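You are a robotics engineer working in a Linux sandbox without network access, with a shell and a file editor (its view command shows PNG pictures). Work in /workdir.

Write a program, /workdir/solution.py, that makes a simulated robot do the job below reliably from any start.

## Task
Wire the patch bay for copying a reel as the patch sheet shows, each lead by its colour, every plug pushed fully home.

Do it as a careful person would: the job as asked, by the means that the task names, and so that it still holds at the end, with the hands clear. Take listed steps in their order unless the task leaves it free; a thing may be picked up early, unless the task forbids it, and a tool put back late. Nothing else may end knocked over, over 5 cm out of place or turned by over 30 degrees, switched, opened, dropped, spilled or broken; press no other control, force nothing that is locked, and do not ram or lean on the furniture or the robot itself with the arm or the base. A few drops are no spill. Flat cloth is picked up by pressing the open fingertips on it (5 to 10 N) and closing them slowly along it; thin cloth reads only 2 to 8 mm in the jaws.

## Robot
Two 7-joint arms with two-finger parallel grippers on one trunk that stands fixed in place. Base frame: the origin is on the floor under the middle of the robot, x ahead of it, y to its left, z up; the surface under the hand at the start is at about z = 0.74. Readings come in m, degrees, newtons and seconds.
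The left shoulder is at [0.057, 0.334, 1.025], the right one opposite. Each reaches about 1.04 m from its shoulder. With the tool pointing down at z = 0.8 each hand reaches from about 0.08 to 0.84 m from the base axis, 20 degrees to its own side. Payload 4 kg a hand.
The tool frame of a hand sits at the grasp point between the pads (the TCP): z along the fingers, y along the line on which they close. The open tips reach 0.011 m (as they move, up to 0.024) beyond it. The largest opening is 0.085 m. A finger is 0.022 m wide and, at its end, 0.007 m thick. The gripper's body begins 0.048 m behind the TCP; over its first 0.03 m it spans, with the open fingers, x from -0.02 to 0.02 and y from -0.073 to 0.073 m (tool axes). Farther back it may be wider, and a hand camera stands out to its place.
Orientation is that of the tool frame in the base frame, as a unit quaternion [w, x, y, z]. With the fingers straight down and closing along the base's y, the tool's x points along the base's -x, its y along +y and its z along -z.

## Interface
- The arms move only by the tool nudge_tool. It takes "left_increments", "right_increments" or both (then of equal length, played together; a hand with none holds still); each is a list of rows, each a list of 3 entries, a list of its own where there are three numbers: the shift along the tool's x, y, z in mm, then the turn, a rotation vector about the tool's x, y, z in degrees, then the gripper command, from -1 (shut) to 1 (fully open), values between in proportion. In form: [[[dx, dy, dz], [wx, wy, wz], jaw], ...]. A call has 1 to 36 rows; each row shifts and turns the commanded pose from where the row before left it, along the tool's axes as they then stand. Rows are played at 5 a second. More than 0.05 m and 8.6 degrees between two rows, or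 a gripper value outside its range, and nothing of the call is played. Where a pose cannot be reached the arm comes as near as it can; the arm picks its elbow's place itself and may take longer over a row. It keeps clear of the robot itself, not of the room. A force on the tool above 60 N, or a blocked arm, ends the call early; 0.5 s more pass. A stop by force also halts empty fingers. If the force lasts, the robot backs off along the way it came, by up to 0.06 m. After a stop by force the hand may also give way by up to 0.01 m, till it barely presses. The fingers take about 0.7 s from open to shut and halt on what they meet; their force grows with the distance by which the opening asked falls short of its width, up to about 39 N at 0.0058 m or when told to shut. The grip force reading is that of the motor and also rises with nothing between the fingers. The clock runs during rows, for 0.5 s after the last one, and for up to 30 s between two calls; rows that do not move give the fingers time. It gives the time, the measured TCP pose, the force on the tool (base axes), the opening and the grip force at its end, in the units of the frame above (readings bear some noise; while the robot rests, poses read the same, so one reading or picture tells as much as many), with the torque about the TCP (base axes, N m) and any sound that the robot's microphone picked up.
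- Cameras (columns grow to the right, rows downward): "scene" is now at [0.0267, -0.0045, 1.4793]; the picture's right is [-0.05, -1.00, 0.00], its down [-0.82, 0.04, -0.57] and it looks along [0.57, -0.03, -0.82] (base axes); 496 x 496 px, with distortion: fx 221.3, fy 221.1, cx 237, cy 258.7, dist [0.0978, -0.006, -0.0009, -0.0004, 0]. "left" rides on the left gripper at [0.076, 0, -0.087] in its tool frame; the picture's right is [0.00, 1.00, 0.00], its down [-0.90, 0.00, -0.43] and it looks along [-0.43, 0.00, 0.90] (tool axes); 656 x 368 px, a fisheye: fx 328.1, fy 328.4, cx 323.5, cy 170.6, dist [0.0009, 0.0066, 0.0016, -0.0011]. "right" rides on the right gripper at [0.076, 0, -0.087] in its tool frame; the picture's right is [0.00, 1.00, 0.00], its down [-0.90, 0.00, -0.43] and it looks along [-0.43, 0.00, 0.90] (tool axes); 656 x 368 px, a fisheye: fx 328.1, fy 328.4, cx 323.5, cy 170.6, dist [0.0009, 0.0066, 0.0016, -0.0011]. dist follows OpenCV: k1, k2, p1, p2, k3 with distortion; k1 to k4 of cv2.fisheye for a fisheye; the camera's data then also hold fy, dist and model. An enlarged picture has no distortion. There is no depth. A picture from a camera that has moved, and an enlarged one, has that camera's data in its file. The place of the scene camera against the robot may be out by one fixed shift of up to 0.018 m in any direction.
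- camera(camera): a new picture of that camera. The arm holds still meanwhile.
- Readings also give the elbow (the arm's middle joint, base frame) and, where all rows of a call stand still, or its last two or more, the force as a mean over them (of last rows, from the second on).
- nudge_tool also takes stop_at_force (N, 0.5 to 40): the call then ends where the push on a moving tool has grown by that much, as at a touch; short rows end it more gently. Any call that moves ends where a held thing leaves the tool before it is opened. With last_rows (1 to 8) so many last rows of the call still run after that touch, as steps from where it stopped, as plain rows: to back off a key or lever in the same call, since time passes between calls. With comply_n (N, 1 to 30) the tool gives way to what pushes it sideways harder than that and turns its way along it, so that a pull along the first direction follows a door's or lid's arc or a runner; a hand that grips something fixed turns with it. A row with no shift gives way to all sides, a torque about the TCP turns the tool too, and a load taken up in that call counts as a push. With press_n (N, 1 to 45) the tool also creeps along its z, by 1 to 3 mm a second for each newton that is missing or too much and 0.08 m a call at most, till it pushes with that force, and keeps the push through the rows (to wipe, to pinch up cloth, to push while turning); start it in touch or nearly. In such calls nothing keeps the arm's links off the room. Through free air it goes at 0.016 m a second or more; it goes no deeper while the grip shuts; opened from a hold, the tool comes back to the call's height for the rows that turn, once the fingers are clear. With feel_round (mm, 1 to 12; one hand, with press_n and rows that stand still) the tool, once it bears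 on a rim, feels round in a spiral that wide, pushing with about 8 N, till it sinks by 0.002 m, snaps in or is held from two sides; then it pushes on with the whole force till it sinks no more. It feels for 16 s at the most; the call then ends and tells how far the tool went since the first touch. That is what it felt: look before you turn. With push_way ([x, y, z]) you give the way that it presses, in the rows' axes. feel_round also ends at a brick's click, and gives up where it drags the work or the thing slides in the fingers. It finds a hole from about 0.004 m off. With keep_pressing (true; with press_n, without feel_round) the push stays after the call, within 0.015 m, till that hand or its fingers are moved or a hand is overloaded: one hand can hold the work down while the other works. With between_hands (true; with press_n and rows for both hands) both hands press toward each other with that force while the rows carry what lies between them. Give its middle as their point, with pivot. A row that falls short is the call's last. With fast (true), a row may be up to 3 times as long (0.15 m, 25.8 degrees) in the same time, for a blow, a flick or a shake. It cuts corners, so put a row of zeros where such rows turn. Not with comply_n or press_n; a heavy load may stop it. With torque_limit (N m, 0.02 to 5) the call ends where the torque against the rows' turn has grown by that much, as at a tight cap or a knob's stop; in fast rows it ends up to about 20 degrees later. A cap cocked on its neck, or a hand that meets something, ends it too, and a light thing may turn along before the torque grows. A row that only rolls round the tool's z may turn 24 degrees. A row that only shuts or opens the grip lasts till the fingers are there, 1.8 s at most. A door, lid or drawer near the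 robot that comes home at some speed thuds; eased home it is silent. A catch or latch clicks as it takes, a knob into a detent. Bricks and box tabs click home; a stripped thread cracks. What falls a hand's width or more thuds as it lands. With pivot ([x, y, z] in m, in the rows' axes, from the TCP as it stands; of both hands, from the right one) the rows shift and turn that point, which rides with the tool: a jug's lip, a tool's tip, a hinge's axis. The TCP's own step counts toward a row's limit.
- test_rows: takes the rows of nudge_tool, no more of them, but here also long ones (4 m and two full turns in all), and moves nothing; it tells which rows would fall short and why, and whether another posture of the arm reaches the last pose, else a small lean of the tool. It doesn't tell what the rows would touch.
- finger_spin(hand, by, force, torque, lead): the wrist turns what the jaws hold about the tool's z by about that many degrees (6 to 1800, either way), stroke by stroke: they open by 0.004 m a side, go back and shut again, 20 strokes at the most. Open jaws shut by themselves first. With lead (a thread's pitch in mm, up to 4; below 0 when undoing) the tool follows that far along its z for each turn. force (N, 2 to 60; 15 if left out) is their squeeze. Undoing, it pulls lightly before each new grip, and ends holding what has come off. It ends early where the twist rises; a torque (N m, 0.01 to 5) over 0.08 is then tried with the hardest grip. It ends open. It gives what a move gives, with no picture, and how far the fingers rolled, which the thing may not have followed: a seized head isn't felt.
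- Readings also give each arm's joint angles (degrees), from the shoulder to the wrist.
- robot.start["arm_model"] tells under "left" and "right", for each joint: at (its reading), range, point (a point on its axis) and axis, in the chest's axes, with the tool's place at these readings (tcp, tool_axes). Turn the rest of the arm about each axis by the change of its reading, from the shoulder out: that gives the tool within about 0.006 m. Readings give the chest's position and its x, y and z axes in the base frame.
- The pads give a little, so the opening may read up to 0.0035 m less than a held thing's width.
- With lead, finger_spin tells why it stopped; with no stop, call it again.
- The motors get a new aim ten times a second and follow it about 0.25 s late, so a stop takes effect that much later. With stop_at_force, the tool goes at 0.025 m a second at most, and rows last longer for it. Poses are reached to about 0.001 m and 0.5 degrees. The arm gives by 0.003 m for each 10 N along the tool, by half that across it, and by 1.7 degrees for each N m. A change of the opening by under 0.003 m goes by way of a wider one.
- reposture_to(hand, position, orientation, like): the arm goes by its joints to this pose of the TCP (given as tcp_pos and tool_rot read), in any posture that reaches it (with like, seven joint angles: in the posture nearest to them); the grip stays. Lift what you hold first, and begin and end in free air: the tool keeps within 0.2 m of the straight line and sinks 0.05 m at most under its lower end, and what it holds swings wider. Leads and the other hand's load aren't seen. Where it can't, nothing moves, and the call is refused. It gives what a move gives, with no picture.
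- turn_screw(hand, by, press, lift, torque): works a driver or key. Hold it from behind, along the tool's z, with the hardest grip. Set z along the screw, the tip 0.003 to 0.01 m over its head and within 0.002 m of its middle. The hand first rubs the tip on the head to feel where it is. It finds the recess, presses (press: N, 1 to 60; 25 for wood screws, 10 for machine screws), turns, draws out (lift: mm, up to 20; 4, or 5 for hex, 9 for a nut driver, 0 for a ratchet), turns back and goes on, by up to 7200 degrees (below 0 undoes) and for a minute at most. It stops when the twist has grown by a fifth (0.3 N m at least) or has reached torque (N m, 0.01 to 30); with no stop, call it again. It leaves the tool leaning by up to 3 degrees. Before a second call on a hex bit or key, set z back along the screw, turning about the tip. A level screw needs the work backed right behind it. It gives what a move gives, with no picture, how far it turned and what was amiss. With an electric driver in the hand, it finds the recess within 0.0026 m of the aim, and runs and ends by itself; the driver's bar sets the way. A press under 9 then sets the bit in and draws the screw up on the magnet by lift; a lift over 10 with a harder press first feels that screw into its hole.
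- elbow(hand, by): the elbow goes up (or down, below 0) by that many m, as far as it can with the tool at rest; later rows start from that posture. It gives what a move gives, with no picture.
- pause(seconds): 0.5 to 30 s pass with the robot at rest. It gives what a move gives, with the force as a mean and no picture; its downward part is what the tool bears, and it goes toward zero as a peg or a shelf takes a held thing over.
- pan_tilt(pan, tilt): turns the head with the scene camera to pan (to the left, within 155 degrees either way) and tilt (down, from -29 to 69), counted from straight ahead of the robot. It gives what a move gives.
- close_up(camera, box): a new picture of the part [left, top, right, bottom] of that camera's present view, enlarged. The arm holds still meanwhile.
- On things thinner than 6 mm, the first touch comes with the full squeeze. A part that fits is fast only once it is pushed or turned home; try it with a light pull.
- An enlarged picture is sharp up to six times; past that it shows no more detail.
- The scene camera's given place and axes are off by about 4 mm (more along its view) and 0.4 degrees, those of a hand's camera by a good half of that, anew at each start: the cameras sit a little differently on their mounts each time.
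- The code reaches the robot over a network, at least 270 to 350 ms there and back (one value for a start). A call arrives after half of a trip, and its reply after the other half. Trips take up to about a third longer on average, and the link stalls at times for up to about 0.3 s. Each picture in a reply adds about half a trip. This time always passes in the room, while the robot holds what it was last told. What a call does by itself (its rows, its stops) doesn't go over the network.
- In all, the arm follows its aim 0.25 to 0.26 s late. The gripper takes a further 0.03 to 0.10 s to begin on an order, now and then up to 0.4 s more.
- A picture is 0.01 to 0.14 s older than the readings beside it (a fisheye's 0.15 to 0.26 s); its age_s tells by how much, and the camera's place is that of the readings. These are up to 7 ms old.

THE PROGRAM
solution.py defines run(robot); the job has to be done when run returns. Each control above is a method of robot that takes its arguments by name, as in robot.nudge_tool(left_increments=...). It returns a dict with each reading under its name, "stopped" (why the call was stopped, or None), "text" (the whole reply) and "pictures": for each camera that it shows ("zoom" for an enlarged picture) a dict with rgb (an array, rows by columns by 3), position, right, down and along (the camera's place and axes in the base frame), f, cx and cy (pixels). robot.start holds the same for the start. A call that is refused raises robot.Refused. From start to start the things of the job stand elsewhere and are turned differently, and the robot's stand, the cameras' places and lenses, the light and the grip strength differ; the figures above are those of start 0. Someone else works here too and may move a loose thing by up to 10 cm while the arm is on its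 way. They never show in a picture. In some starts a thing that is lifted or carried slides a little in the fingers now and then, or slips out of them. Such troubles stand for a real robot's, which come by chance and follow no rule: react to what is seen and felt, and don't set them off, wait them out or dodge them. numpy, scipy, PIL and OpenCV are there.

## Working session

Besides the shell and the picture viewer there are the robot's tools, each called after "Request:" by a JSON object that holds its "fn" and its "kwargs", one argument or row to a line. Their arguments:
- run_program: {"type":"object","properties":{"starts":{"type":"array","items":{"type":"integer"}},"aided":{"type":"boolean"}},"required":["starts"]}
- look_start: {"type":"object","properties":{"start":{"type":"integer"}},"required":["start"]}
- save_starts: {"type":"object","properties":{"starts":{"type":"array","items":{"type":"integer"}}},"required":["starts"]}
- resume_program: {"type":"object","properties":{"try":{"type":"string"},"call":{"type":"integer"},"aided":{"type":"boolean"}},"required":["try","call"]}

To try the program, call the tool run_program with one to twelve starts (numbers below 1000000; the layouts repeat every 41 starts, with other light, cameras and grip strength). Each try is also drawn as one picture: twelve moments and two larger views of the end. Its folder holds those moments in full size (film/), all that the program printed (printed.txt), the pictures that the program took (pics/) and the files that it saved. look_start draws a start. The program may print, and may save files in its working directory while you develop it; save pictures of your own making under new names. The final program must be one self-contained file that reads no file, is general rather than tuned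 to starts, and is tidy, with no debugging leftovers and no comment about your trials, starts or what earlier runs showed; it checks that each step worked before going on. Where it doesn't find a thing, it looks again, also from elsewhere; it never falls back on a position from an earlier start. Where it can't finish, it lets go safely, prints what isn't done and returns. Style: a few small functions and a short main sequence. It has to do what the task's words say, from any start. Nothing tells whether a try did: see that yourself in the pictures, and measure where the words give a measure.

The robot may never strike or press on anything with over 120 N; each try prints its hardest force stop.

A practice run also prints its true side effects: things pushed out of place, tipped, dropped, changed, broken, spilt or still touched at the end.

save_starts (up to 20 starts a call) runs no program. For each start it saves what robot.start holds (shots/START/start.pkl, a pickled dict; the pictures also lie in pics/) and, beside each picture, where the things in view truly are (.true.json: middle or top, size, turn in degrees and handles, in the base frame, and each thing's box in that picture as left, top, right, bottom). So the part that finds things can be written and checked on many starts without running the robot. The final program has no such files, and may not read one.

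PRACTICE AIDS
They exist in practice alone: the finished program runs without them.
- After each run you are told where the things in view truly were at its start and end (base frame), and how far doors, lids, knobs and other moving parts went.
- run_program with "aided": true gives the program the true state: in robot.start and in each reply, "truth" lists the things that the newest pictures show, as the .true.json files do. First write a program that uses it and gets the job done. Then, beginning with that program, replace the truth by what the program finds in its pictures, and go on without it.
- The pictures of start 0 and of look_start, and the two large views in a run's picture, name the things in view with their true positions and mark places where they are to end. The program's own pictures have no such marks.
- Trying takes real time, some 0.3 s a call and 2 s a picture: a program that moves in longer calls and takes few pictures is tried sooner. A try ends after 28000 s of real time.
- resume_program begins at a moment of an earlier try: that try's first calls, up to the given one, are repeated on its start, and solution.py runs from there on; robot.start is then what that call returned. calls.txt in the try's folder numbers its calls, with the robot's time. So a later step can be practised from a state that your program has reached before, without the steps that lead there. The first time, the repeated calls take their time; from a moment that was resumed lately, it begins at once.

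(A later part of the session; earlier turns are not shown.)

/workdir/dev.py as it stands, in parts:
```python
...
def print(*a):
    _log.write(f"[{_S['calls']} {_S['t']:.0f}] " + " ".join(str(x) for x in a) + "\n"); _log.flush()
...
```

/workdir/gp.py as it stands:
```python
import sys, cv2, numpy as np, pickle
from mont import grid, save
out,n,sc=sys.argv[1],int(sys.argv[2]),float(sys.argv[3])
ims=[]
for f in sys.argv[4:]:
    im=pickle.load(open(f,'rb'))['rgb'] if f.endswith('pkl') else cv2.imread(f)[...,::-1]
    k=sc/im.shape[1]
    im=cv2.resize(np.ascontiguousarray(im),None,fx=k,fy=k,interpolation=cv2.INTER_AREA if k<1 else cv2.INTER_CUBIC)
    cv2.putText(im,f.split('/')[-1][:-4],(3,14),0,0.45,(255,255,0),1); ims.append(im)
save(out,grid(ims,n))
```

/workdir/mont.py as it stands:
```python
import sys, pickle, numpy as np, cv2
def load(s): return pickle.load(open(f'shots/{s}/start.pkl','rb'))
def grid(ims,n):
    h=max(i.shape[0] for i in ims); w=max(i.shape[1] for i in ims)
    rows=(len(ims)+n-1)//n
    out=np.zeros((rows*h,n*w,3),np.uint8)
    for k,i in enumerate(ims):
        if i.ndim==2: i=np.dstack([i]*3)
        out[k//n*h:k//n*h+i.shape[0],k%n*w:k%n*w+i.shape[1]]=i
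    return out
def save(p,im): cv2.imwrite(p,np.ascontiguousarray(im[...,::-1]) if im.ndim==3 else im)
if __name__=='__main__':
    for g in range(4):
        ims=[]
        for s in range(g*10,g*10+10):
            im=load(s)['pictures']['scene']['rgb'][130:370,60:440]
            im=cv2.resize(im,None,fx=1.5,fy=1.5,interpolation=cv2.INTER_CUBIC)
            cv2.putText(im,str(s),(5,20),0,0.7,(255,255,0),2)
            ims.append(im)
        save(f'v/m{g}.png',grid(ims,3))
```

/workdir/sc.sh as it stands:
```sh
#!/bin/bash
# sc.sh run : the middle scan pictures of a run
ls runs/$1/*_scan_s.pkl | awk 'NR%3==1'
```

Request:
{"fn": "run_program", "kwargs": {
  "starts": [0,1,2,3],
  "aided": true
}}

```text
start 0: the program crashed; ended at 1933 s after 1077 calls; force stops 0; side effects: none; picture: runs/017_start0/film.png
truly, at the start (base frame, m): patch lead middle [0.495, 0.366, 0.743]; jack plug middle [0.473, 0.236, 0.747], turned 165.0 degrees; jack plug middle [0.517, 0.236, 0.747], turned 107.0 degrees; patch lead middle [0.424, -0.348, 0.743]; jack plug middle [0.415, -0.217, 0.747], turned 53.0 degrees; jack plug middle [0.459, -0.221, 0.747], turned 155.0 degrees; patch lead middle [0.359, 0.299, 0.743]; jack plug middle [0.372, 0.169, 0.747], turned 161.0 degrees; jack plug middle [0.415, 0.18, 0.747], turned 178.0 degrees; patch lead middle [0.512, -0.442, 0.743]; jack plug middle [0.485, -0.314, 0.747], turned 169.0 degrees; jack plug middle [0.529, -0.312, 0.747], turned 90.0 degrees; patch lead middle [0.627, 0.348, 0.743]; jack plug middle [0.582, 0.225, 0.747], turned 71.0 degrees; jack plug middle [0.625, 0.218, 0.747], turned 153.0 degrees; patch sheet middle [0.728, -0.297, 0.873], turned -102.0 degrees
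truly, at the end (base frame, m): patch lead middle [0.656, 0.102, 0.809]; jack plug middle [0.585, 0.077, 0.8], turned 179.0 degrees; jack plug middle [0.536, 0.161, 0.748], turned -108.0 degrees; patch lead middle [0.579, -0.078, 0.838]; jack plug middle [0.585, -0.018, 0.798], turned -16.0 degrees; jack plug middle [0.525, -0.018, 0.804], turned 177.0 degrees; patch lead middle [0.542, -0.053, 0.828]; jack plug middle [0.525, -0.158, 0.799], turned 153.0 degrees; jack plug middle [0.585, -0.065, 0.798], turned 179.0 degrees; patch lead middle [0.399, -0.211, 0.758]; jack plug middle [0.412, -0.091, 0.748], turned -66.0 degrees; jack plug middle [0.528, -0.293, 0.748], turned -141.0 degrees; patch lead middle [0.534, 0.118, 0.792]; jack plug middle [0.525, 0.029, 0.798], turned -171.0 degrees; jack plug middle [0.675, 0.203, 0.748], turned 113.0 degrees
Traceback (most recent call last):
  File "solution.py", line 1013, in run
    try: _run(_Robot(robot))
         ~~~~^^^^^^^^^^^^^^^
  File "solution.py", line 923, in run
    job.plug_in(colour)
    ~~~~~~~~~~~^^^^^^^^
  File "solution.py", line 983, in g
    try: r = f(*a, **k)
             ~^^^^^^^^^
  File "solution.py", line 896, in plug_in
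    hand, grip, spot, target = self.find(colour)
                               ~~~~~~~~~^^^^^^^^
  File "solution.py", line 821, in find
    self.scan()
    ~~~~~~~~~^^
  File "solution.py", line 706, in scan
    self.park()
    ~~~~~~~~~^^
  File "solution.py", line 635, in park
    hand.park()
    ~~~~~~~~~^^
  File "solution.py", line 535, in park
    self.reading = self.robot.reposture_to(hand=self.side, position=rest.position.tolist(),
                   ~~~~~~~~~~~~~~~~~~~~~~~^^^^^^^^^^^^^^^^^^^^^^^^^^^^^^^^^^^^^^^^^^^^^^^^^
  File "solution.py", line 965, in g
    try: r = f(**k)
             ~^^^^^
Refused: it found no way there; nothing moved

start 1: the program ran to its end; ended at 1455 s after 794 calls; force stops 0; side effects: none; picture: runs/017_start1/film.png
truly, at the start (base frame, m): patch lead middle [0.551, 0.414, 0.743]; jack plug middle [0.585, 0.287, 0.747], turned -170.0 degrees; jack plug middle [0.625, 0.305, 0.747], turned 138.0 degrees; patch lead middle [0.491, -0.157, 0.743]; jack plug middle [0.453, -0.031, 0.747], turned 66.0 degrees; jack plug middle [0.497, -0.026, 0.747], turned 168.0 degrees; patch lead middle [0.469, 0.414, 0.743]; jack plug middle [0.439, 0.286, 0.747], turned 150.0 degrees; jack plug middle [0.483, 0.284, 0.747], turned 152.0 degrees; patch lead middle [0.705, -0.305, 0.743]; jack plug middle [0.643, -0.191, 0.747], turned -169.0 degrees; jack plug middle [0.684, -0.175, 0.747], turned 151.0 degrees; patch lead middle [0.737, 0.419, 0.743]; jack plug middle [0.709, 0.291, 0.747], turned 79.0 degrees; jack plug middle [0.753, 0.289, 0.747], turned 161.0 degrees
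truly, at the end (base frame, m): patch lead middle [0.766, 0.195, 0.818]; jack plug middle [0.685, 0.176, 0.798], turned 177.0 degrees; jack plug middle [0.659, 0.26, 0.748], turned -113.0 degrees; patch lead middle [0.649, 0.052, 0.895]; jack plug middle [0.685, 0.082, 0.798], turned -18.0 degrees; jack plug middle [0.625, 0.082, 0.806], turned -136.0 degrees; patch lead middle [0.747, 0.067, 0.874]; jack plug middle [0.685, 0.036, 0.798], turned -176.0 degrees; jack plug middle [0.7, -0.015, 0.819], turned 1.0 degrees; patch lead middle [0.647, 0.071, 0.912]; jack plug middle [0.685, -0.011, 0.798], turned 13.0 degrees; jack plug middle [0.625, 0.176, 0.799], turned -60.0 degrees; patch lead middle [0.65, 0.051, 0.836]; jack plug middle [0.625, 0.129, 0.798], turned 179.0 degrees; jack plug middle [0.685, -0.059, 0.803], turned -142.0 degrees

start 2: the program ran to its end; ended at 1651 s after 841 calls; force stops 0; side effects: none; picture: runs/017_start2/film.png
truly, at the start (base frame, m): patch lead middle [0.62, 0.391, 0.743]; jack plug middle [0.593, 0.262, 0.747], turned 163.0 degrees; jack plug middle [0.637, 0.26, 0.747], turned 105.0 degrees; patch lead middle [0.465, -0.268, 0.743]; jack plug middle [0.511, -0.146, 0.747], turned 29.0 degrees; jack plug middle [0.549, -0.168, 0.747], turned 130.0 degrees; patch lead middle [0.48, 0.221, 0.743]; jack plug middle [0.518, 0.096, 0.747], turned 172.0 degrees; jack plug middle [0.557, 0.115, 0.747], turned -172.0 degrees; patch lead middle [0.616, -0.444, 0.743]; jack plug middle [0.618, -0.313, 0.747], turned 156.0 degrees; jack plug middle [0.661, -0.321, 0.747], turned 77.0 degrees; patch lead middle [0.718, 0.368, 0.743]; jack plug middle [0.696, 0.239, 0.747], turned 82.0 degrees; jack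 plug middle [0.74, 0.239, 0.747], turned 164.0 degrees; patch sheet middle [0.842, -0.269, 0.873], turned -99.0 degrees
truly, at the end (base frame, m): patch lead middle [0.65, 0.014, 0.83]; jack plug middle [0.685, 0.076, 0.798], turned 179.0 degrees; jack plug middle [0.625, -0.111, 0.809], turned 26.0 degrees; patch lead middle [0.659, -0.081, 0.837]; jack plug middle [0.685, -0.018, 0.798], turned -20.0 degrees; jack plug middle [0.625, -0.018, 0.8], turned -173.0 degrees; patch lead middle [0.691, -0.108, 0.822]; jack plug middle [0.685, -0.065, 0.798], turned -175.0 degrees; jack plug middle [0.625, -0.158, 0.804], turned 8.0 degrees; patch lead middle [0.77, -0.146, 0.849]; jack plug middle [0.685, -0.112, 0.803], turned 11.0 degrees; jack plug middle [0.69, -0.214, 0.754], turned -55.0 degrees; patch lead middle [0.631, 0.116, 0.795]; jack plug middle [0.625, 0.029, 0.799], turned 179.0 degrees; jack plug middle [0.776, 0.118, 0.747], turned 71.0 degrees

start 3: the program ran to its end; ended at 1632 s after 826 calls; force stops 0; side effects: none; picture: runs/017_start3/film.png
truly, at the start (base frame, m): patch lead middle [0.473, 0.332, 0.743]; jack plug middle [0.471, 0.2, 0.747], turned 174.0 degrees; jack plug middle [0.515, 0.207, 0.747], turned 116.0 degrees; patch lead middle [0.389, -0.387, 0.743]; jack plug middle [0.403, -0.257, 0.747], turned 43.0 degrees; jack plug middle [0.446, -0.269, 0.747], turned 145.0 degrees; patch lead middle [0.368, 0.132, 0.743]; jack plug middle [0.407, 0.007, 0.747], turned 172.0 degrees; jack plug middle [0.446, 0.027, 0.747], turned -171.0 degrees; patch lead middle [0.554, -0.422, 0.743]; jack plug middle [0.514, -0.297, 0.747], turned 175.0 degrees; jack plug middle [0.557, -0.291, 0.747], turned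 96.0 degrees; patch lead middle [0.604, 0.329, 0.743]; jack plug middle [0.595, 0.198, 0.747], turned 87.0 degrees; jack plug middle [0.638, 0.202, 0.747], turned 169.0 degrees; patch sheet middle [0.765, -0.247, 0.873], turned -89.0 degrees
truly, at the end (base frame, m): patch lead middle [0.659, 0.105, 0.82]; jack plug middle [0.585, 0.076, 0.799], turned 176.0 degrees; jack plug middle [0.539, 0.141, 0.751], turned -96.0 degrees; patch lead middle [0.614, -0.133, 0.837]; jack plug middle [0.585, -0.018, 0.798], turned -17.0 degrees; jack plug middle [0.499, -0.204, 0.751], turned -99.0 degrees; patch lead middle [0.549, -0.048, 0.854]; jack plug middle [0.585, -0.064, 0.799], turned 177.0 degrees; jack plug middle [0.524, -0.158, 0.815], turned -43.0 degrees; patch lead middle [0.659, -0.152, 0.838]; jack plug middle [0.585, -0.111, 0.798], turned 15.0 degrees; jack plug middle [0.563, -0.217, 0.751], turned -63.0 degrees; patch lead middle [0.552, 0.112, 0.834]; jack plug middle [0.525, 0.029, 0.798], turned 178.0 degrees; jack plug middle [0.659, 0.101, 0.749], turned 32.0 degrees
```

```bash
cd /workdir; cat > br.sh <<'E'
#!/bin/bash
# brief log
grep -E "> plug_in|< plan|! |peck|home|EXTRA|FORCE|REFUSED|Not done|FILLED|Error" runs/$1/log.txt | grep -v "! plug_in\|Not done\|'snap'" | python -c "
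import sys,re
pk=0
for l in sys.stdin:
    l=l.strip()
    if 'peck' in l: pk+=1; continue
    if pk>1: print('   pecks',pk)
    pk=0
    l=re.sub(r'(\d\.\d\d\d)\d',r'\1',l); l=re.sub(r' +',' ',l); l=re.sub(r'cpu.*','',l); l=l.replace('; the commanded pose is now the measured one','').replace('nudge_tool','').replace(' along 0.0','').replace(' turned False','')
    l=re.sub(r's1.00 e\[[^]]*\]','',l); l=re.sub(r'(T\d+)\(\[[^]]*\]',r'\1(',l)
    print(l[:210])
"
E
chmod +x br.sh; ./br.sh 017_start0 | head -90
```

```text
[38 67] > plug_in [yellow]
[53 75] < plan [G(P([0.412 0.188 0.746] h-74 d-0 s0.98 e[0, 0, 0]) open 0.022 tilt 30), None, T3( h-180 d120)] 
   pecks 2
[74 129] home 30.4 [-2.8, 3.7, 13.6] snap
[76 132] > plug_in [yellow]
[100 167] < plan [G(P([0.557 0.163 0.762] h134 d31 s0.96 e[-1, 0, -4]) open 0.022 tilt 69), P([ 0.389 -0.101 0.746] h-90 d0 ), T11( h-180 d120)] 
[129 251] home 30.3 [-4.5, 4.9, 9.5] snap
[131 254] > plug_in [blue]
[149 271] < plan [G(P([ 0.414 -0.225 0.746] h84 d-0 s0.99 e[0, 0, 0]) open 0.022 tilt 30), None, T2( h165 d120)] 
[166 319] home 28.7 [-0.2, -2.9, 15.5] snap
[168 323] > plug_in [blue]
[179 338] < plan [G(P([ 0.497 -0.200 0.752] h-176 d-1 s0.95 e[-1, 0, 2]) open 0.02 tilt 10132), P([0.39 0.038 0.746] h90 d0 ), T8( h180 d120)] 
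[188 355] ! take the blue plug is not in the jaws
[190 358] > plug_in [blue]
[201 371] < plan [G(P([ 0.498 -0.199 0.751] h-177 d3 s0.96 e[-1, 1, 2]) open 0.022 tilt 9732), P([0.39 0.038 0.746] h90 d0 ), T8( h180 d120)] 
[214 414] FORCE right [0.3, 0.7, 3.8] [0.390, 0.026, 0.765]
[216 416] FORCE right [1.6, 1.1, 6.5] [0.390, 0.025, 0.766]
[217 417] FORCE right [1.5, 0.5, 11.7] [0.390, 0.027, 0.765]
[218 418] FORCE right [2.1, 2.1, 16.8] [0.391, 0.026, 0.765]
[219 419] FORCE right [3.3, 2.5, 20.1] [0.390, 0.026, 0.765]
[221 422] FORCE right [-1.0, 0.8, 5.4] [0.390, 0.028, 0.768]
[222 422] ! regrip the blue plug is not in the jaws
[224 426] > plug_in [blue]
[242 442] < plan [G(P([0.408 0.009 0.746] h126 d-0 s0.97 e[-1, 0, -1]) open 0.022 tilt 100), P([0.390 0.138 0.746] h90 d0 ), T8( h180 d120)] 
[257 479] FORCE right [0.3, -0.2, 3.7] [0.390, 0.125, 0.764]
[258 480] FORCE right [1.9, -0.6, 4.3] [0.390, 0.125, 0.763]
[262 485] FORCE right [-0.9, -1.4, 3.0] [0.389, 0.124, 0.762]
[271 513] home 28.9 [-5.7, -6.0, 16.0]
[271 513] ! insert the plug does not snap home
[272 514] EXTRA  {} stopped in row 1 (right hand): the force on the tool changed by as much as was asked; the commanded pose now lies on the row's line, as far along as the tool got
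[272 514] FORCE right [-1.4, -3.0, 1.1] [0.510, -0.017, 0.822]
[272 514] ! put_down the right hand did not get where it was sent
[274 518] > plug_in [red]
[292 531] < plan [G(P([0.473 0.243 0.746] h-90 d-0 s0.98 e[0, -1, 0]) open 0.022 tilt 30), None, T0( h-180 d120)] 
[309 575] home 30.1 [-3.1, 4.7, 10.0]
[309 575] ! insert the plug does not snap home
[310 577] EXTRA  {} stopped in row 1 (left hand): the force on the tool changed by as much as was asked; the commanded pose now lies on the row's line, as far along as the tool got
[310 577] ! put_down the left hand did not get where it was sent
[312 580] > plug_in [red]
[356 640] < plan [G(P([0.583 0.077 0.823] h174 d76 s0.79 e[-4, 1, 15]) open 0.022 tilt 50), P([0.390 0.138 0.746] h90 d0 ), T10( h165 d120)] 
[358 649] ! take the red plug has moved
[360 653] > plug_in [red]
[390 697] < plan [G(P([0.582 0.076 0.803] h166 d76 s0.82 e[-4, 0, -6]) open 0.022 tilt 50 along -0.01), P([0.39 0.018 0.746] h-90 d0 ), T0( h-180 d120)] 
[392 707] ! take the red plug has moved
[394 710] > plug_in [red]
[424 753] < plan [G(P([0.583 0.076 0.799] h166 d77 s0.83 e[-3, 0, -9]) open 0.022 tilt 50 along -0.01), P([0.39 0.018 0.746] h-90 d0 ), T0( h-180 d120)] 
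[426 763] ! take the red plug has moved
[428 766] > plug_in [white]
[446 779] < plan [G(P([0.583 0.233 0.746] h-101 d-0 s0.98 e[0, 0, 0]) open 0.022 tilt 80), P([0.390 0.178 0.746] h-90 d0 ), T7( h-180 d120)] 
[475 855] home 28.0 [-1.1, 6.2, 19.2] snap
[477 859] > plug_in [white]
[504 918] > plug_in [white]
[531 976] < plan [G(P([0.609 0.060 0.792] h84 d26 s0.67 e[26, -9, -12]) open 0.022 tilt 126 along -0.01 turned True), P([0.365 0.018 0.746] h90 d0 ), None] 
[533 985] ! take the white plug has moved
[535 990] > plug_in [white]
[566 1056] < plan [G(P([0.610 0.060 0.791 ] h85 d25 s0.65 e[26, -9, -13]) open 0.022 tilt 125 along -0.01 turned True), P([0.365 0.018 0.746] h90 d0 ), None] 
[568 1066] ! take the white plug has moved
[570 1071] > plug_in [green]
[588 1093] < plan [G(P([ 0.485 -0.321 0.746] h92 d-0 s0.98 e[0, 1, 0]) open 0.022 tilt 30), None, T4( h195 d120)] 
[602 1136] home 23.8 [0.0, -1.9, 2.2]
[602 1136] ! insert the plug does not snap home
[603 1137] EXTRA  {} stopped in row 1 (right hand): the force on the tool changed by as much as was asked; the commanded pose now lies on the row's line, as far along as the tool got
[603 1137] FORCE right [-1.2, -2.8, 6.0] [0.571, -0.114, 0.827]
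[603 1137] ! put_down the right hand did not get where it was sent
[605 1141] > plug_in [green]
[641 1179] < plan [G(P([ 0.583 -0.111 0.807 ] h179 d76 s0.82 e[-4, 0, -7]) open 0.022 tilt 50), P([ 0.389 -0.161 0.746] h-90 d0 ), T6( h-195 d120)] 
[651 1202] EXTRA  {} stopped in row 1 (left hand): the force on the tool changed by as much as was asked; the commanded pose now lies on the row's line, as far along as the tool got
[651 1202] ! put_down the left hand did not get where it was sent
[652 1203] EXTRA  {} stopped in row 1 (left hand): the force on the tool changed by as much as was asked; the commanded pose now lies on the row's line, as far along as the tool got
[652 1203] ! put_down the left hand did not get where it was sent
[654 1206] > plug_in [green]
[690 1247] < plan [G(P([ 0.585 -0.112 0.830] h178 d75 s0.75 e[-2, 0, 15]) open 0.022 tilt 50), P([ 0.389 -0.181 0.746] h-90 d0 ), T6( h-195 d120)] 
[698 1266] FORCE left [-0.1, 2.8, 1.1] [0.572, -0.112, 0.841]
[700 1268] EXTRA  {} stopped in row 1 (left hand): the force on the tool changed by as much as was asked; the commanded pose now lies on the row's line, as far along as the tool got
[700 1268] FORCE left [-0.2, 3.3, -0.1] [0.571, -0.112, 0.841]
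[700 1268] ! put_down the left hand did not get where it was sent
[701 1269] EXTRA  {} stopped in row 1 (left hand): the force on the tool changed by as much as was asked; the commanded pose now lies on the row's line, as far along as the tool got
[701 1269] FORCE left [-1.0, 4.7, 2.1] [0.572, -0.112, 0.846]
[701 1269] ! put_down the left hand did not get where it was sent
[703 1273] > plug_in [green]
[725 1295] < plan [G(P([ 0.581 -0.111 0.814 ] h178 d75 s0.83 e[-6, 0, -7]) open 0.022 tilt 50), P([ 0.39 -0.041 0.746] h90 d0 ), T4( h195 d120)] 
[727 1306] ! take the green plug has moved
[729 1310] > plug_in [blue]
[747 1324] < plan [G(P([ 0.581 -0.018 0.824] h170 d78 s0.70 e[-5, 0, 17]) open 0.022 tilt 50), P([0.39 0.038 0.746] h90 d0 ), T8( h195 d120)] 
[749 1334] ! take the blue plug has moved
[751 1338] > plug_in [blue]
[769 1354] < plan [G(P([ 0.581 -0.018 0.825] h175 d78 s0.68 e[-6, 0, 18]) open 0.022 tilt 50), P([0.39 0.038 0.746] h90 d0 ), T8( h195 d120)] 
[771 1364] ! take the blue plug has moved
[773 1368] > plug_in [blue]
[791 1384] < plan [G(P([ 0.581 -0.017 0.820] h174 d78 s0.70 e[-6, 0, 14]) open 0.022 tilt 50), P([0.39 0.038 0.746] h90 d0 ), T8( h195 d120)] 
```

View /workdir/runs/017_start1/film.png

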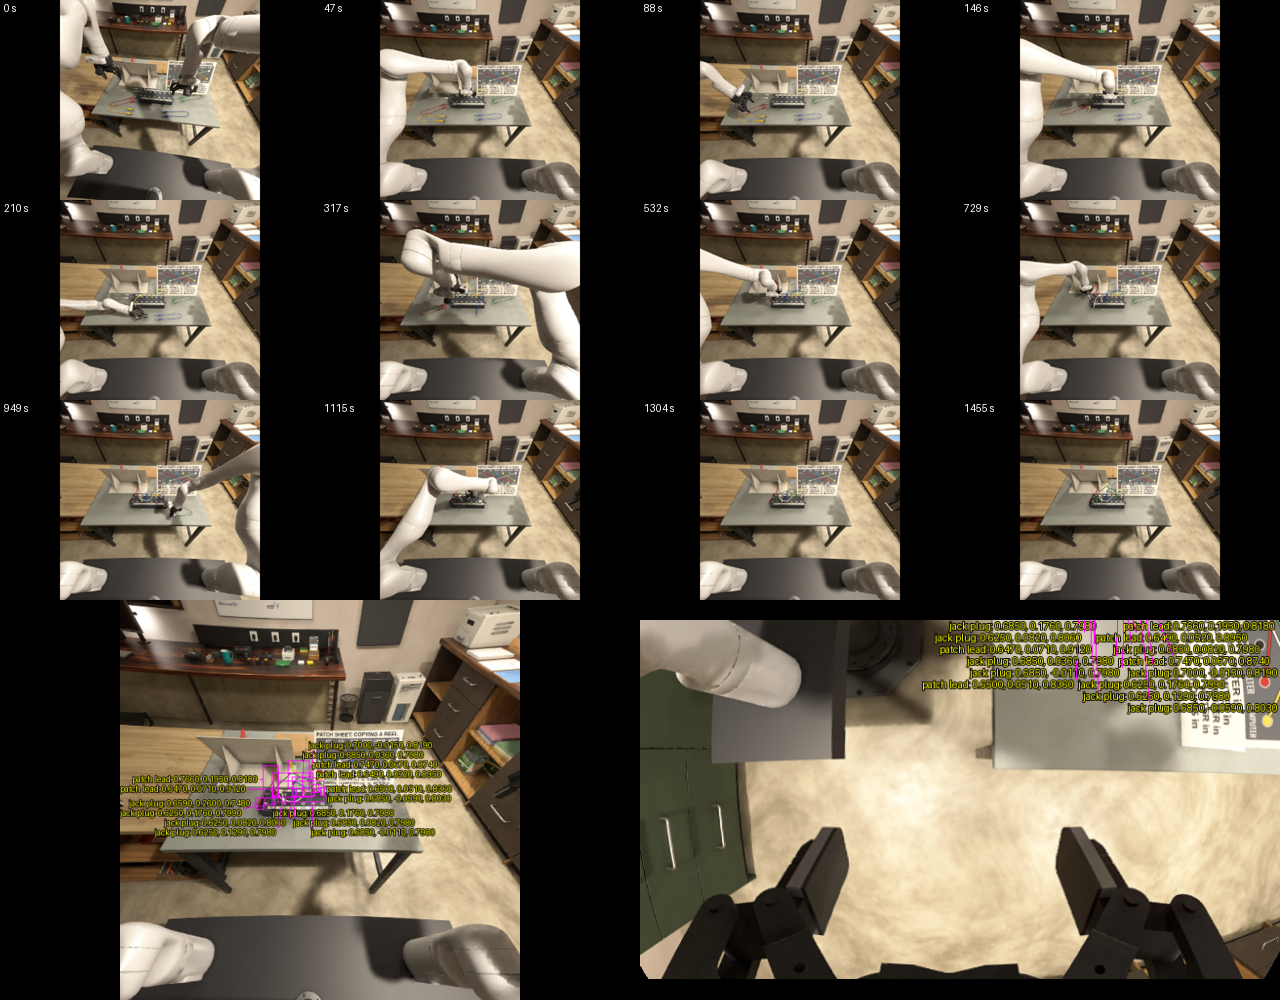

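```bash
cd /workdir; for s in 1 2 3; do echo == $s; ./br.sh 017_start$s | grep -v "FORCE\|EXTRA\|put_down\|has moved\|> plug_in\| d[67][0-9] s\| d8[0-9] s" | sed 's/e\[[^]]*\]//; s/open 0.02[0-9]* //' | cut -c1-150 | head -32; done
```

```text
== 1
[54 90] < plan [G(P([0.439 0.294 0.747] h-94 d-0 s0.98 ) tilt 30), None, T3( h-180 d120)] 
[71 142] home 30.7 [-0.7, 3.0, 11.9] snap
[91 162] < plan [G(P([0.572 0.246 0.754] h171 d3 s0.97 ) tilt 7732), P([0.489 0.079 0.747] h-90 d0 ), T11( h-180 d120)] 
[117 238] home 33.5 [-2.1, 0.3, 8.2]
[117 238] ! insert the plug does not snap home
[143 263] < plan [G(P([ 0.454 -0.040 0.747] h97 d-0 s0.97 ) tilt 30), None, T2( h165 d120)] 
[160 311] home 30.8 [-5.5, -5.0, 13.0] snap
[180 332] < plan [G(P([ 0.527 -0.018 0.764 ] h166 d35 s0.97 ) tilt 50), P([0.49 0.139 0.747] h90 d0 ), T8( h180 d120)] 
   pecks 2
[214 411] home 26.3 [-5.6, -5.9, 15.0]
[214 411] ! insert the plug does not snap home
[275 499] < plan [G(P([0.580 0.294 0.747] h-66 d-0 s0.98 ) tilt 30), None, T0( h-180 d120)] 
[292 543] home 30.2 [-3.0, 3.7, 14.4] snap
[339 607] < plan [G(P([0.708 0.298 0.747] h-93 d-0 s0.98 ) tilt 80), P([0.490 0.239 0.747] h-90 d0 ), T7( h-180 d120)] 
[368 686] home 30.8 [-0.6, 0.3, 10.5] snap
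[388 718] < plan [G(P([0.744 0.283 0.754] h24 d25 s0.87 ) tilt 125 turned True), P([ 0.464 -0.020 0.747] h-90 d0 ), None] 
[420 792] < plan [G(P([ 0.435 -0.031 0.747] h-95 d-0 s0.97 ) tilt 30), None, T5( h-180 d120)] 
[435 837] home 29.7 [-2.7, -0.5, 10.1]
[435 837] ! insert the plug does not snap home
[497 919] < plan [G(P([ 0.645 -0.198 0.747] h110 d-0 s0.98 ) tilt 80), P([ 0.489 -0.140 0.747] h90 d0 ), T4( h195 d120)] 
[524 993] home 28.1 [-3.8, -2.1, 15.4] snap
[542 1012] < plan [G(P([ 0.716 -0.147 0.747] h48 d-0 s0.96 ) tilt 30), None, T6( h165 d120)] 
   pecks 2
[565 1072] home 28.9 [0.1, -2.5, 11.6] snap
[657 1209] < plan [G(P([0.671 0.253 0.753] h169 d-39 s0.75 ) tilt 11932), P([0.489 0.119 0.747] h-90 d0 ), T10( h-180 d120)] 
[666 1228] ! take the red plug is not in the jaws
[794 1452] FILLED 6
== 2
[54 83] < plan [G(P([0.514 0.104 0.746] h-63 d-0 s0.99 ) tilt 30), None, T3( h-180 d120)] 
[71 132] home 29.2 [-3.2, 1.2, 13.2] snap
[89 156] < plan [G(P([0.575 0.146 0.752] h173 d6 s0.98 ) tilt 7432), P([ 0.490 -0.041 0.746] h-90 d0 ), T11( h-180 d120)] 
[108 205] ! regrip the yellow plug is not in the jaws
[128 225] < plan [G(P([ 0.503 -0.018 0.746] h-131 d-0 s0.96 ) tilt 80), P([0.490 0.058 0.746] h-90 d0 ), T11( h-180 d120)] 
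[155 299] home 31.9 [-6.0, 2.3, 11.3]
[155 299] ! insert the plug does not snap home
[176 322] < plan [G(P([ 0.627 -0.158 0.831] h170 d57 s0.77 ) tilt 50), P([ 0.490 -0.001 0.746] h90 d0 ), T11( h180 d120)] 
[198 351] < plan [G(P([ 0.507 -0.152 0.746] h60 d-0 s0.97 ) tilt 30), None, T2( h165 d120)] 
[215 399] home 30.9 [-3.2, -4.1, 9.3] snap
[234 419] < plan [G(P([ 0.574 -0.200 0.746] h-174 d-0 s0.93 ) tilt 8032), P([0.490 0.038 0.746] h90 d0 ), T8( h180 d120)] 
[255 447] < plan [G(P([ 0.574 -0.200 0.750] h-174 d9 s0.96 ) tilt 7132), P([0.490 0.038 0.746] h90 d0 ), T8( h180 d120)] 
[274 499] ! regrip the blue plug is not in the jaws
[294 519] < plan [G(P([0.510 0.010 0.746] h124 d-0 s0.97 ) tilt 100), P([0.490 0.138 0.746] h90 d0 ), T8( h180 d120)] 
[321 593] home 33.2 [-7.0, -0.8, 13.4]
[321 593] ! insert the plug does not snap home
[342 614] < plan [G(P([0.593 0.271 0.746] h-92 d-0 s0.99 ) tilt 30), None, T0( h-180 d120)] 
[359 662] home 29.1 [-5.5, 1.8, 15.6] snap
[373 682] < plan [G(P([0.654 0.167 0.746] h155 d-0 s0.96 ) tilt 10032), P([0.490 0.018 0.746] h-90 d0 ), T10( h-180 d120)] 
[392 734] ! regrip the red plug is not in the jaws
[412 754] < plan [G(P([0.507 0.051 0.746] h-128 d-0 s0.98 ) tilt 100), P([ 0.491 -0.081 0.746] h-90 d0 ), T10( h-180 d120)] 
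[439 827] home 22.1 [-8.5, 1.6, 19.0]
[439 827] ! insert the plug does not snap home
[469 867] < plan [G(P([0.696 0.248 0.746] h-89 d-0 s0.98 ) tilt 30), None, T7( h-180 d120)] 
[486 917] home 28.0 [-6.6, 0.3, 16.8] snap
[494 937] ! inspect the left hand did not get where it was sent
[500 953] ! inspect the left hand did not get where it was sent
[506 970] ! inspect the left hand did not get where it was sent
[524 987] < plan [G(P([ 0.616 -0.321 0.746] h80 d-0 s0.98 ) tilt 30), None, T4( h195 d120)] 
[541 1036] home 26.3 [-7.8, -4.7, 20.3]
[541 1036] ! insert the plug does not snap home
[764 1472] ! inspect the left hand did not get where it was sent
== 3
[54 78] < plan [G(P([0.402 0.015 0.748] h-63 d-0 s0.98 ) tilt 80), P([ 0.364 -0.041 0.748] h-90 d0 ), T3( h-180 d120)] 
[81 146] home 31.9 [-2.5, 3.6, 8.4] snap
[146 258] < plan [G(P([ 0.400 -0.266 0.748] h74 d-0 s0.98 ) tilt 30), None, T2( h165 d120)] 
[163 308] home 31.3 [-1.4, -2.0, 12.7] snap
[228 423] < plan [G(P([0.469 0.208 0.748] h-81 d-0 s0.98 ) tilt 30), None, T0( h-180 d120)] 
[245 468] home 29.8 [-2.7, 3.3, 14.1] snap
[310 584] < plan [G(P([0.592 0.206 0.748] h-85 d-0 s0.96 ) tilt 30), None, T7( h-180 d120)] 
[327 630] home 31.6 [1.7, 2.2, 11.2] snap
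[412 780] < plan [G(P([ 0.515 -0.306 0.748] h99 d-0 s0.97 ) tilt 30), None, T4( h195 d120)] 
[429 827] home 30.5 [-1.7, 0.3, 13.1] snap
[476 888] < plan [G(P([0.408 0.008 0.760] h-154 d26 s0.98 ) tilt 54), P([ 0.389 -0.121 0.748] h-90 d0 ), T11( h-180 d120)] 
[505 958] home 29.8 [-4.9, 4.1, 11.1]
[505 958] ! insert the plug does not snap home
[523 992] < plan [G(P([ 0.422 -0.147 0.748] h-106 d-0 s0.94 ) tilt 10032), P([ 0.389 -0.081 0.748] h-90 d0 ), T11( h-180 d120)] 
[550 1058] home 33.7 [-1.8, 1.7, 6.7]
[550 1058] ! insert the plug does not snap home
[826 1630] FILLED 5
```

```bash
cd /workdir; python gp.py v/a.png 8 200 $(for s in 0 1 2 3; do ls runs/017_start$s/*_insert_*.pkl | head -8; done) ; for s in 0 1 2 3; do ls runs/017_start$s/*_insert_*.pkl | wc -l; done
```

```text
8
9
8
7
```

View /workdir/v/a.png

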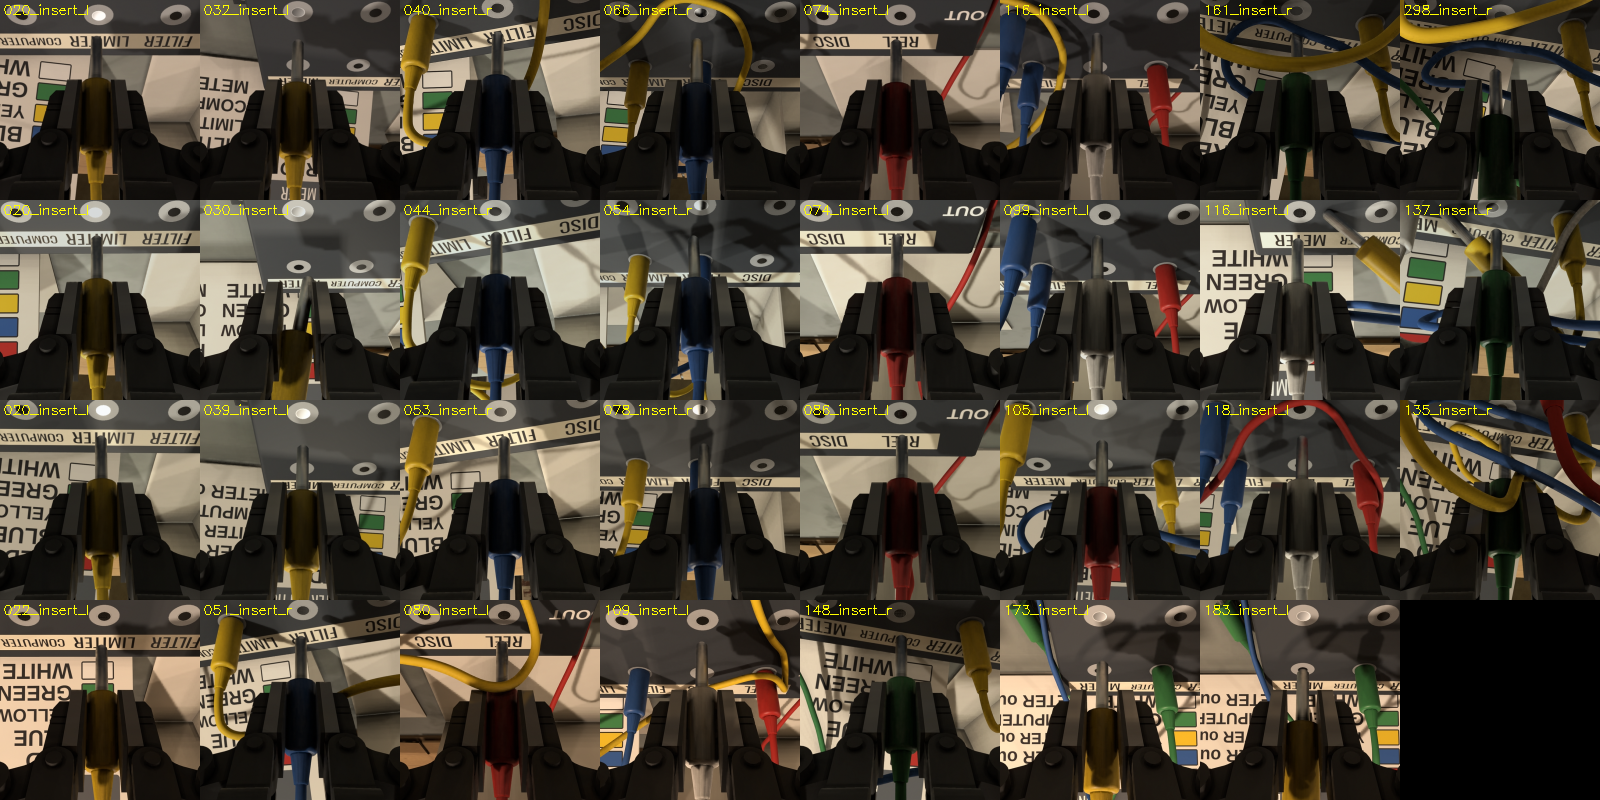

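```bash
cd /workdir; python gp.py v/a.png 4 400 $(./sc.sh 017_start0 | sed -n '2p;3p;4p;8p;9p;13p') $(./sc.sh 017_start1 | sed -n '2p;3p;5p;8p') $(./sc.sh 017_start2 | sed -n '2p;4p;7p;10p;13p;14p')
```

```text
ls: cannot access 'runs/017_start0/*_scan_s.pkl': No such file or directory
ls: cannot access 'runs/017_start1/*_scan_s.pkl': No such file or directory
ls: cannot access 'runs/017_start2/*_scan_s.pkl': No such file or directory
Traceback (most recent call last):
  File "/workdir/gp.py", line 10, in <module>
    save(out,grid(ims,n))
             ~~~~^^^^^^^
  File "/workdir/mont.py", line 4, in grid
    h=max(i.shape[0] for i in ims); w=max(i.shape[1] for i in ims)
ValueError: max() iterable argument is empty
```

View /workdir/v/a.png

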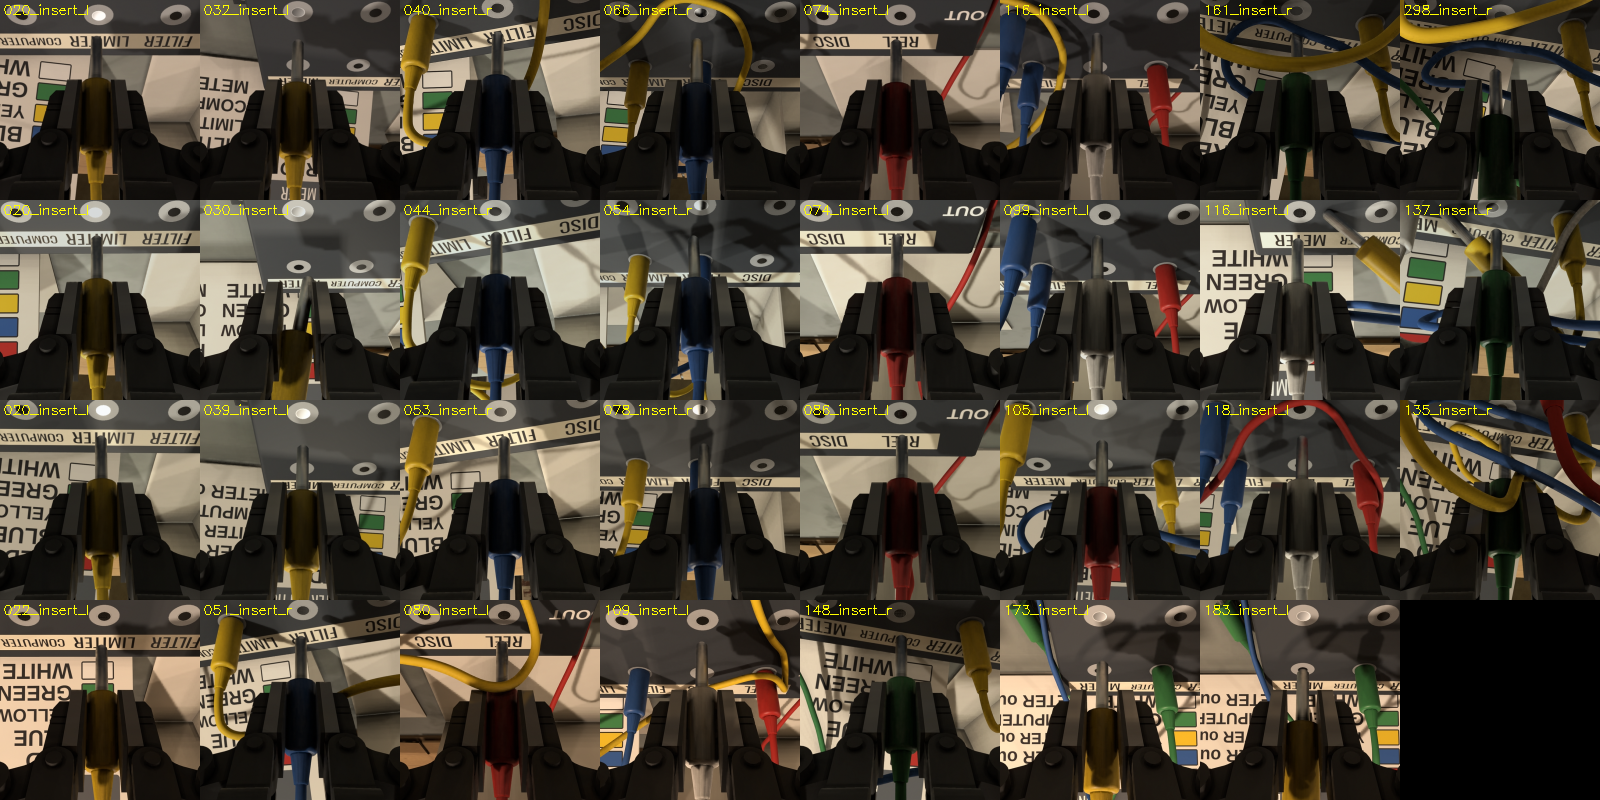

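```bash
cd /workdir; cat > sc.sh <<'E'
#!/bin/bash
ls runs/$1/*_s.pkl | grep -v survey | awk 'NR%3==1'
E
python gp.py v/a.png 4 400 $(./sc.sh 017_start0 | sed -n '2p;3p;4p;7p;8p;12p') $(./sc.sh 017_start1 | sed -n '2p;4p;9p;12p') $(./sc.sh 017_start2 | sed -n '2p;4p;7p;10p;13p;20p')
```

```text
(no output)
```

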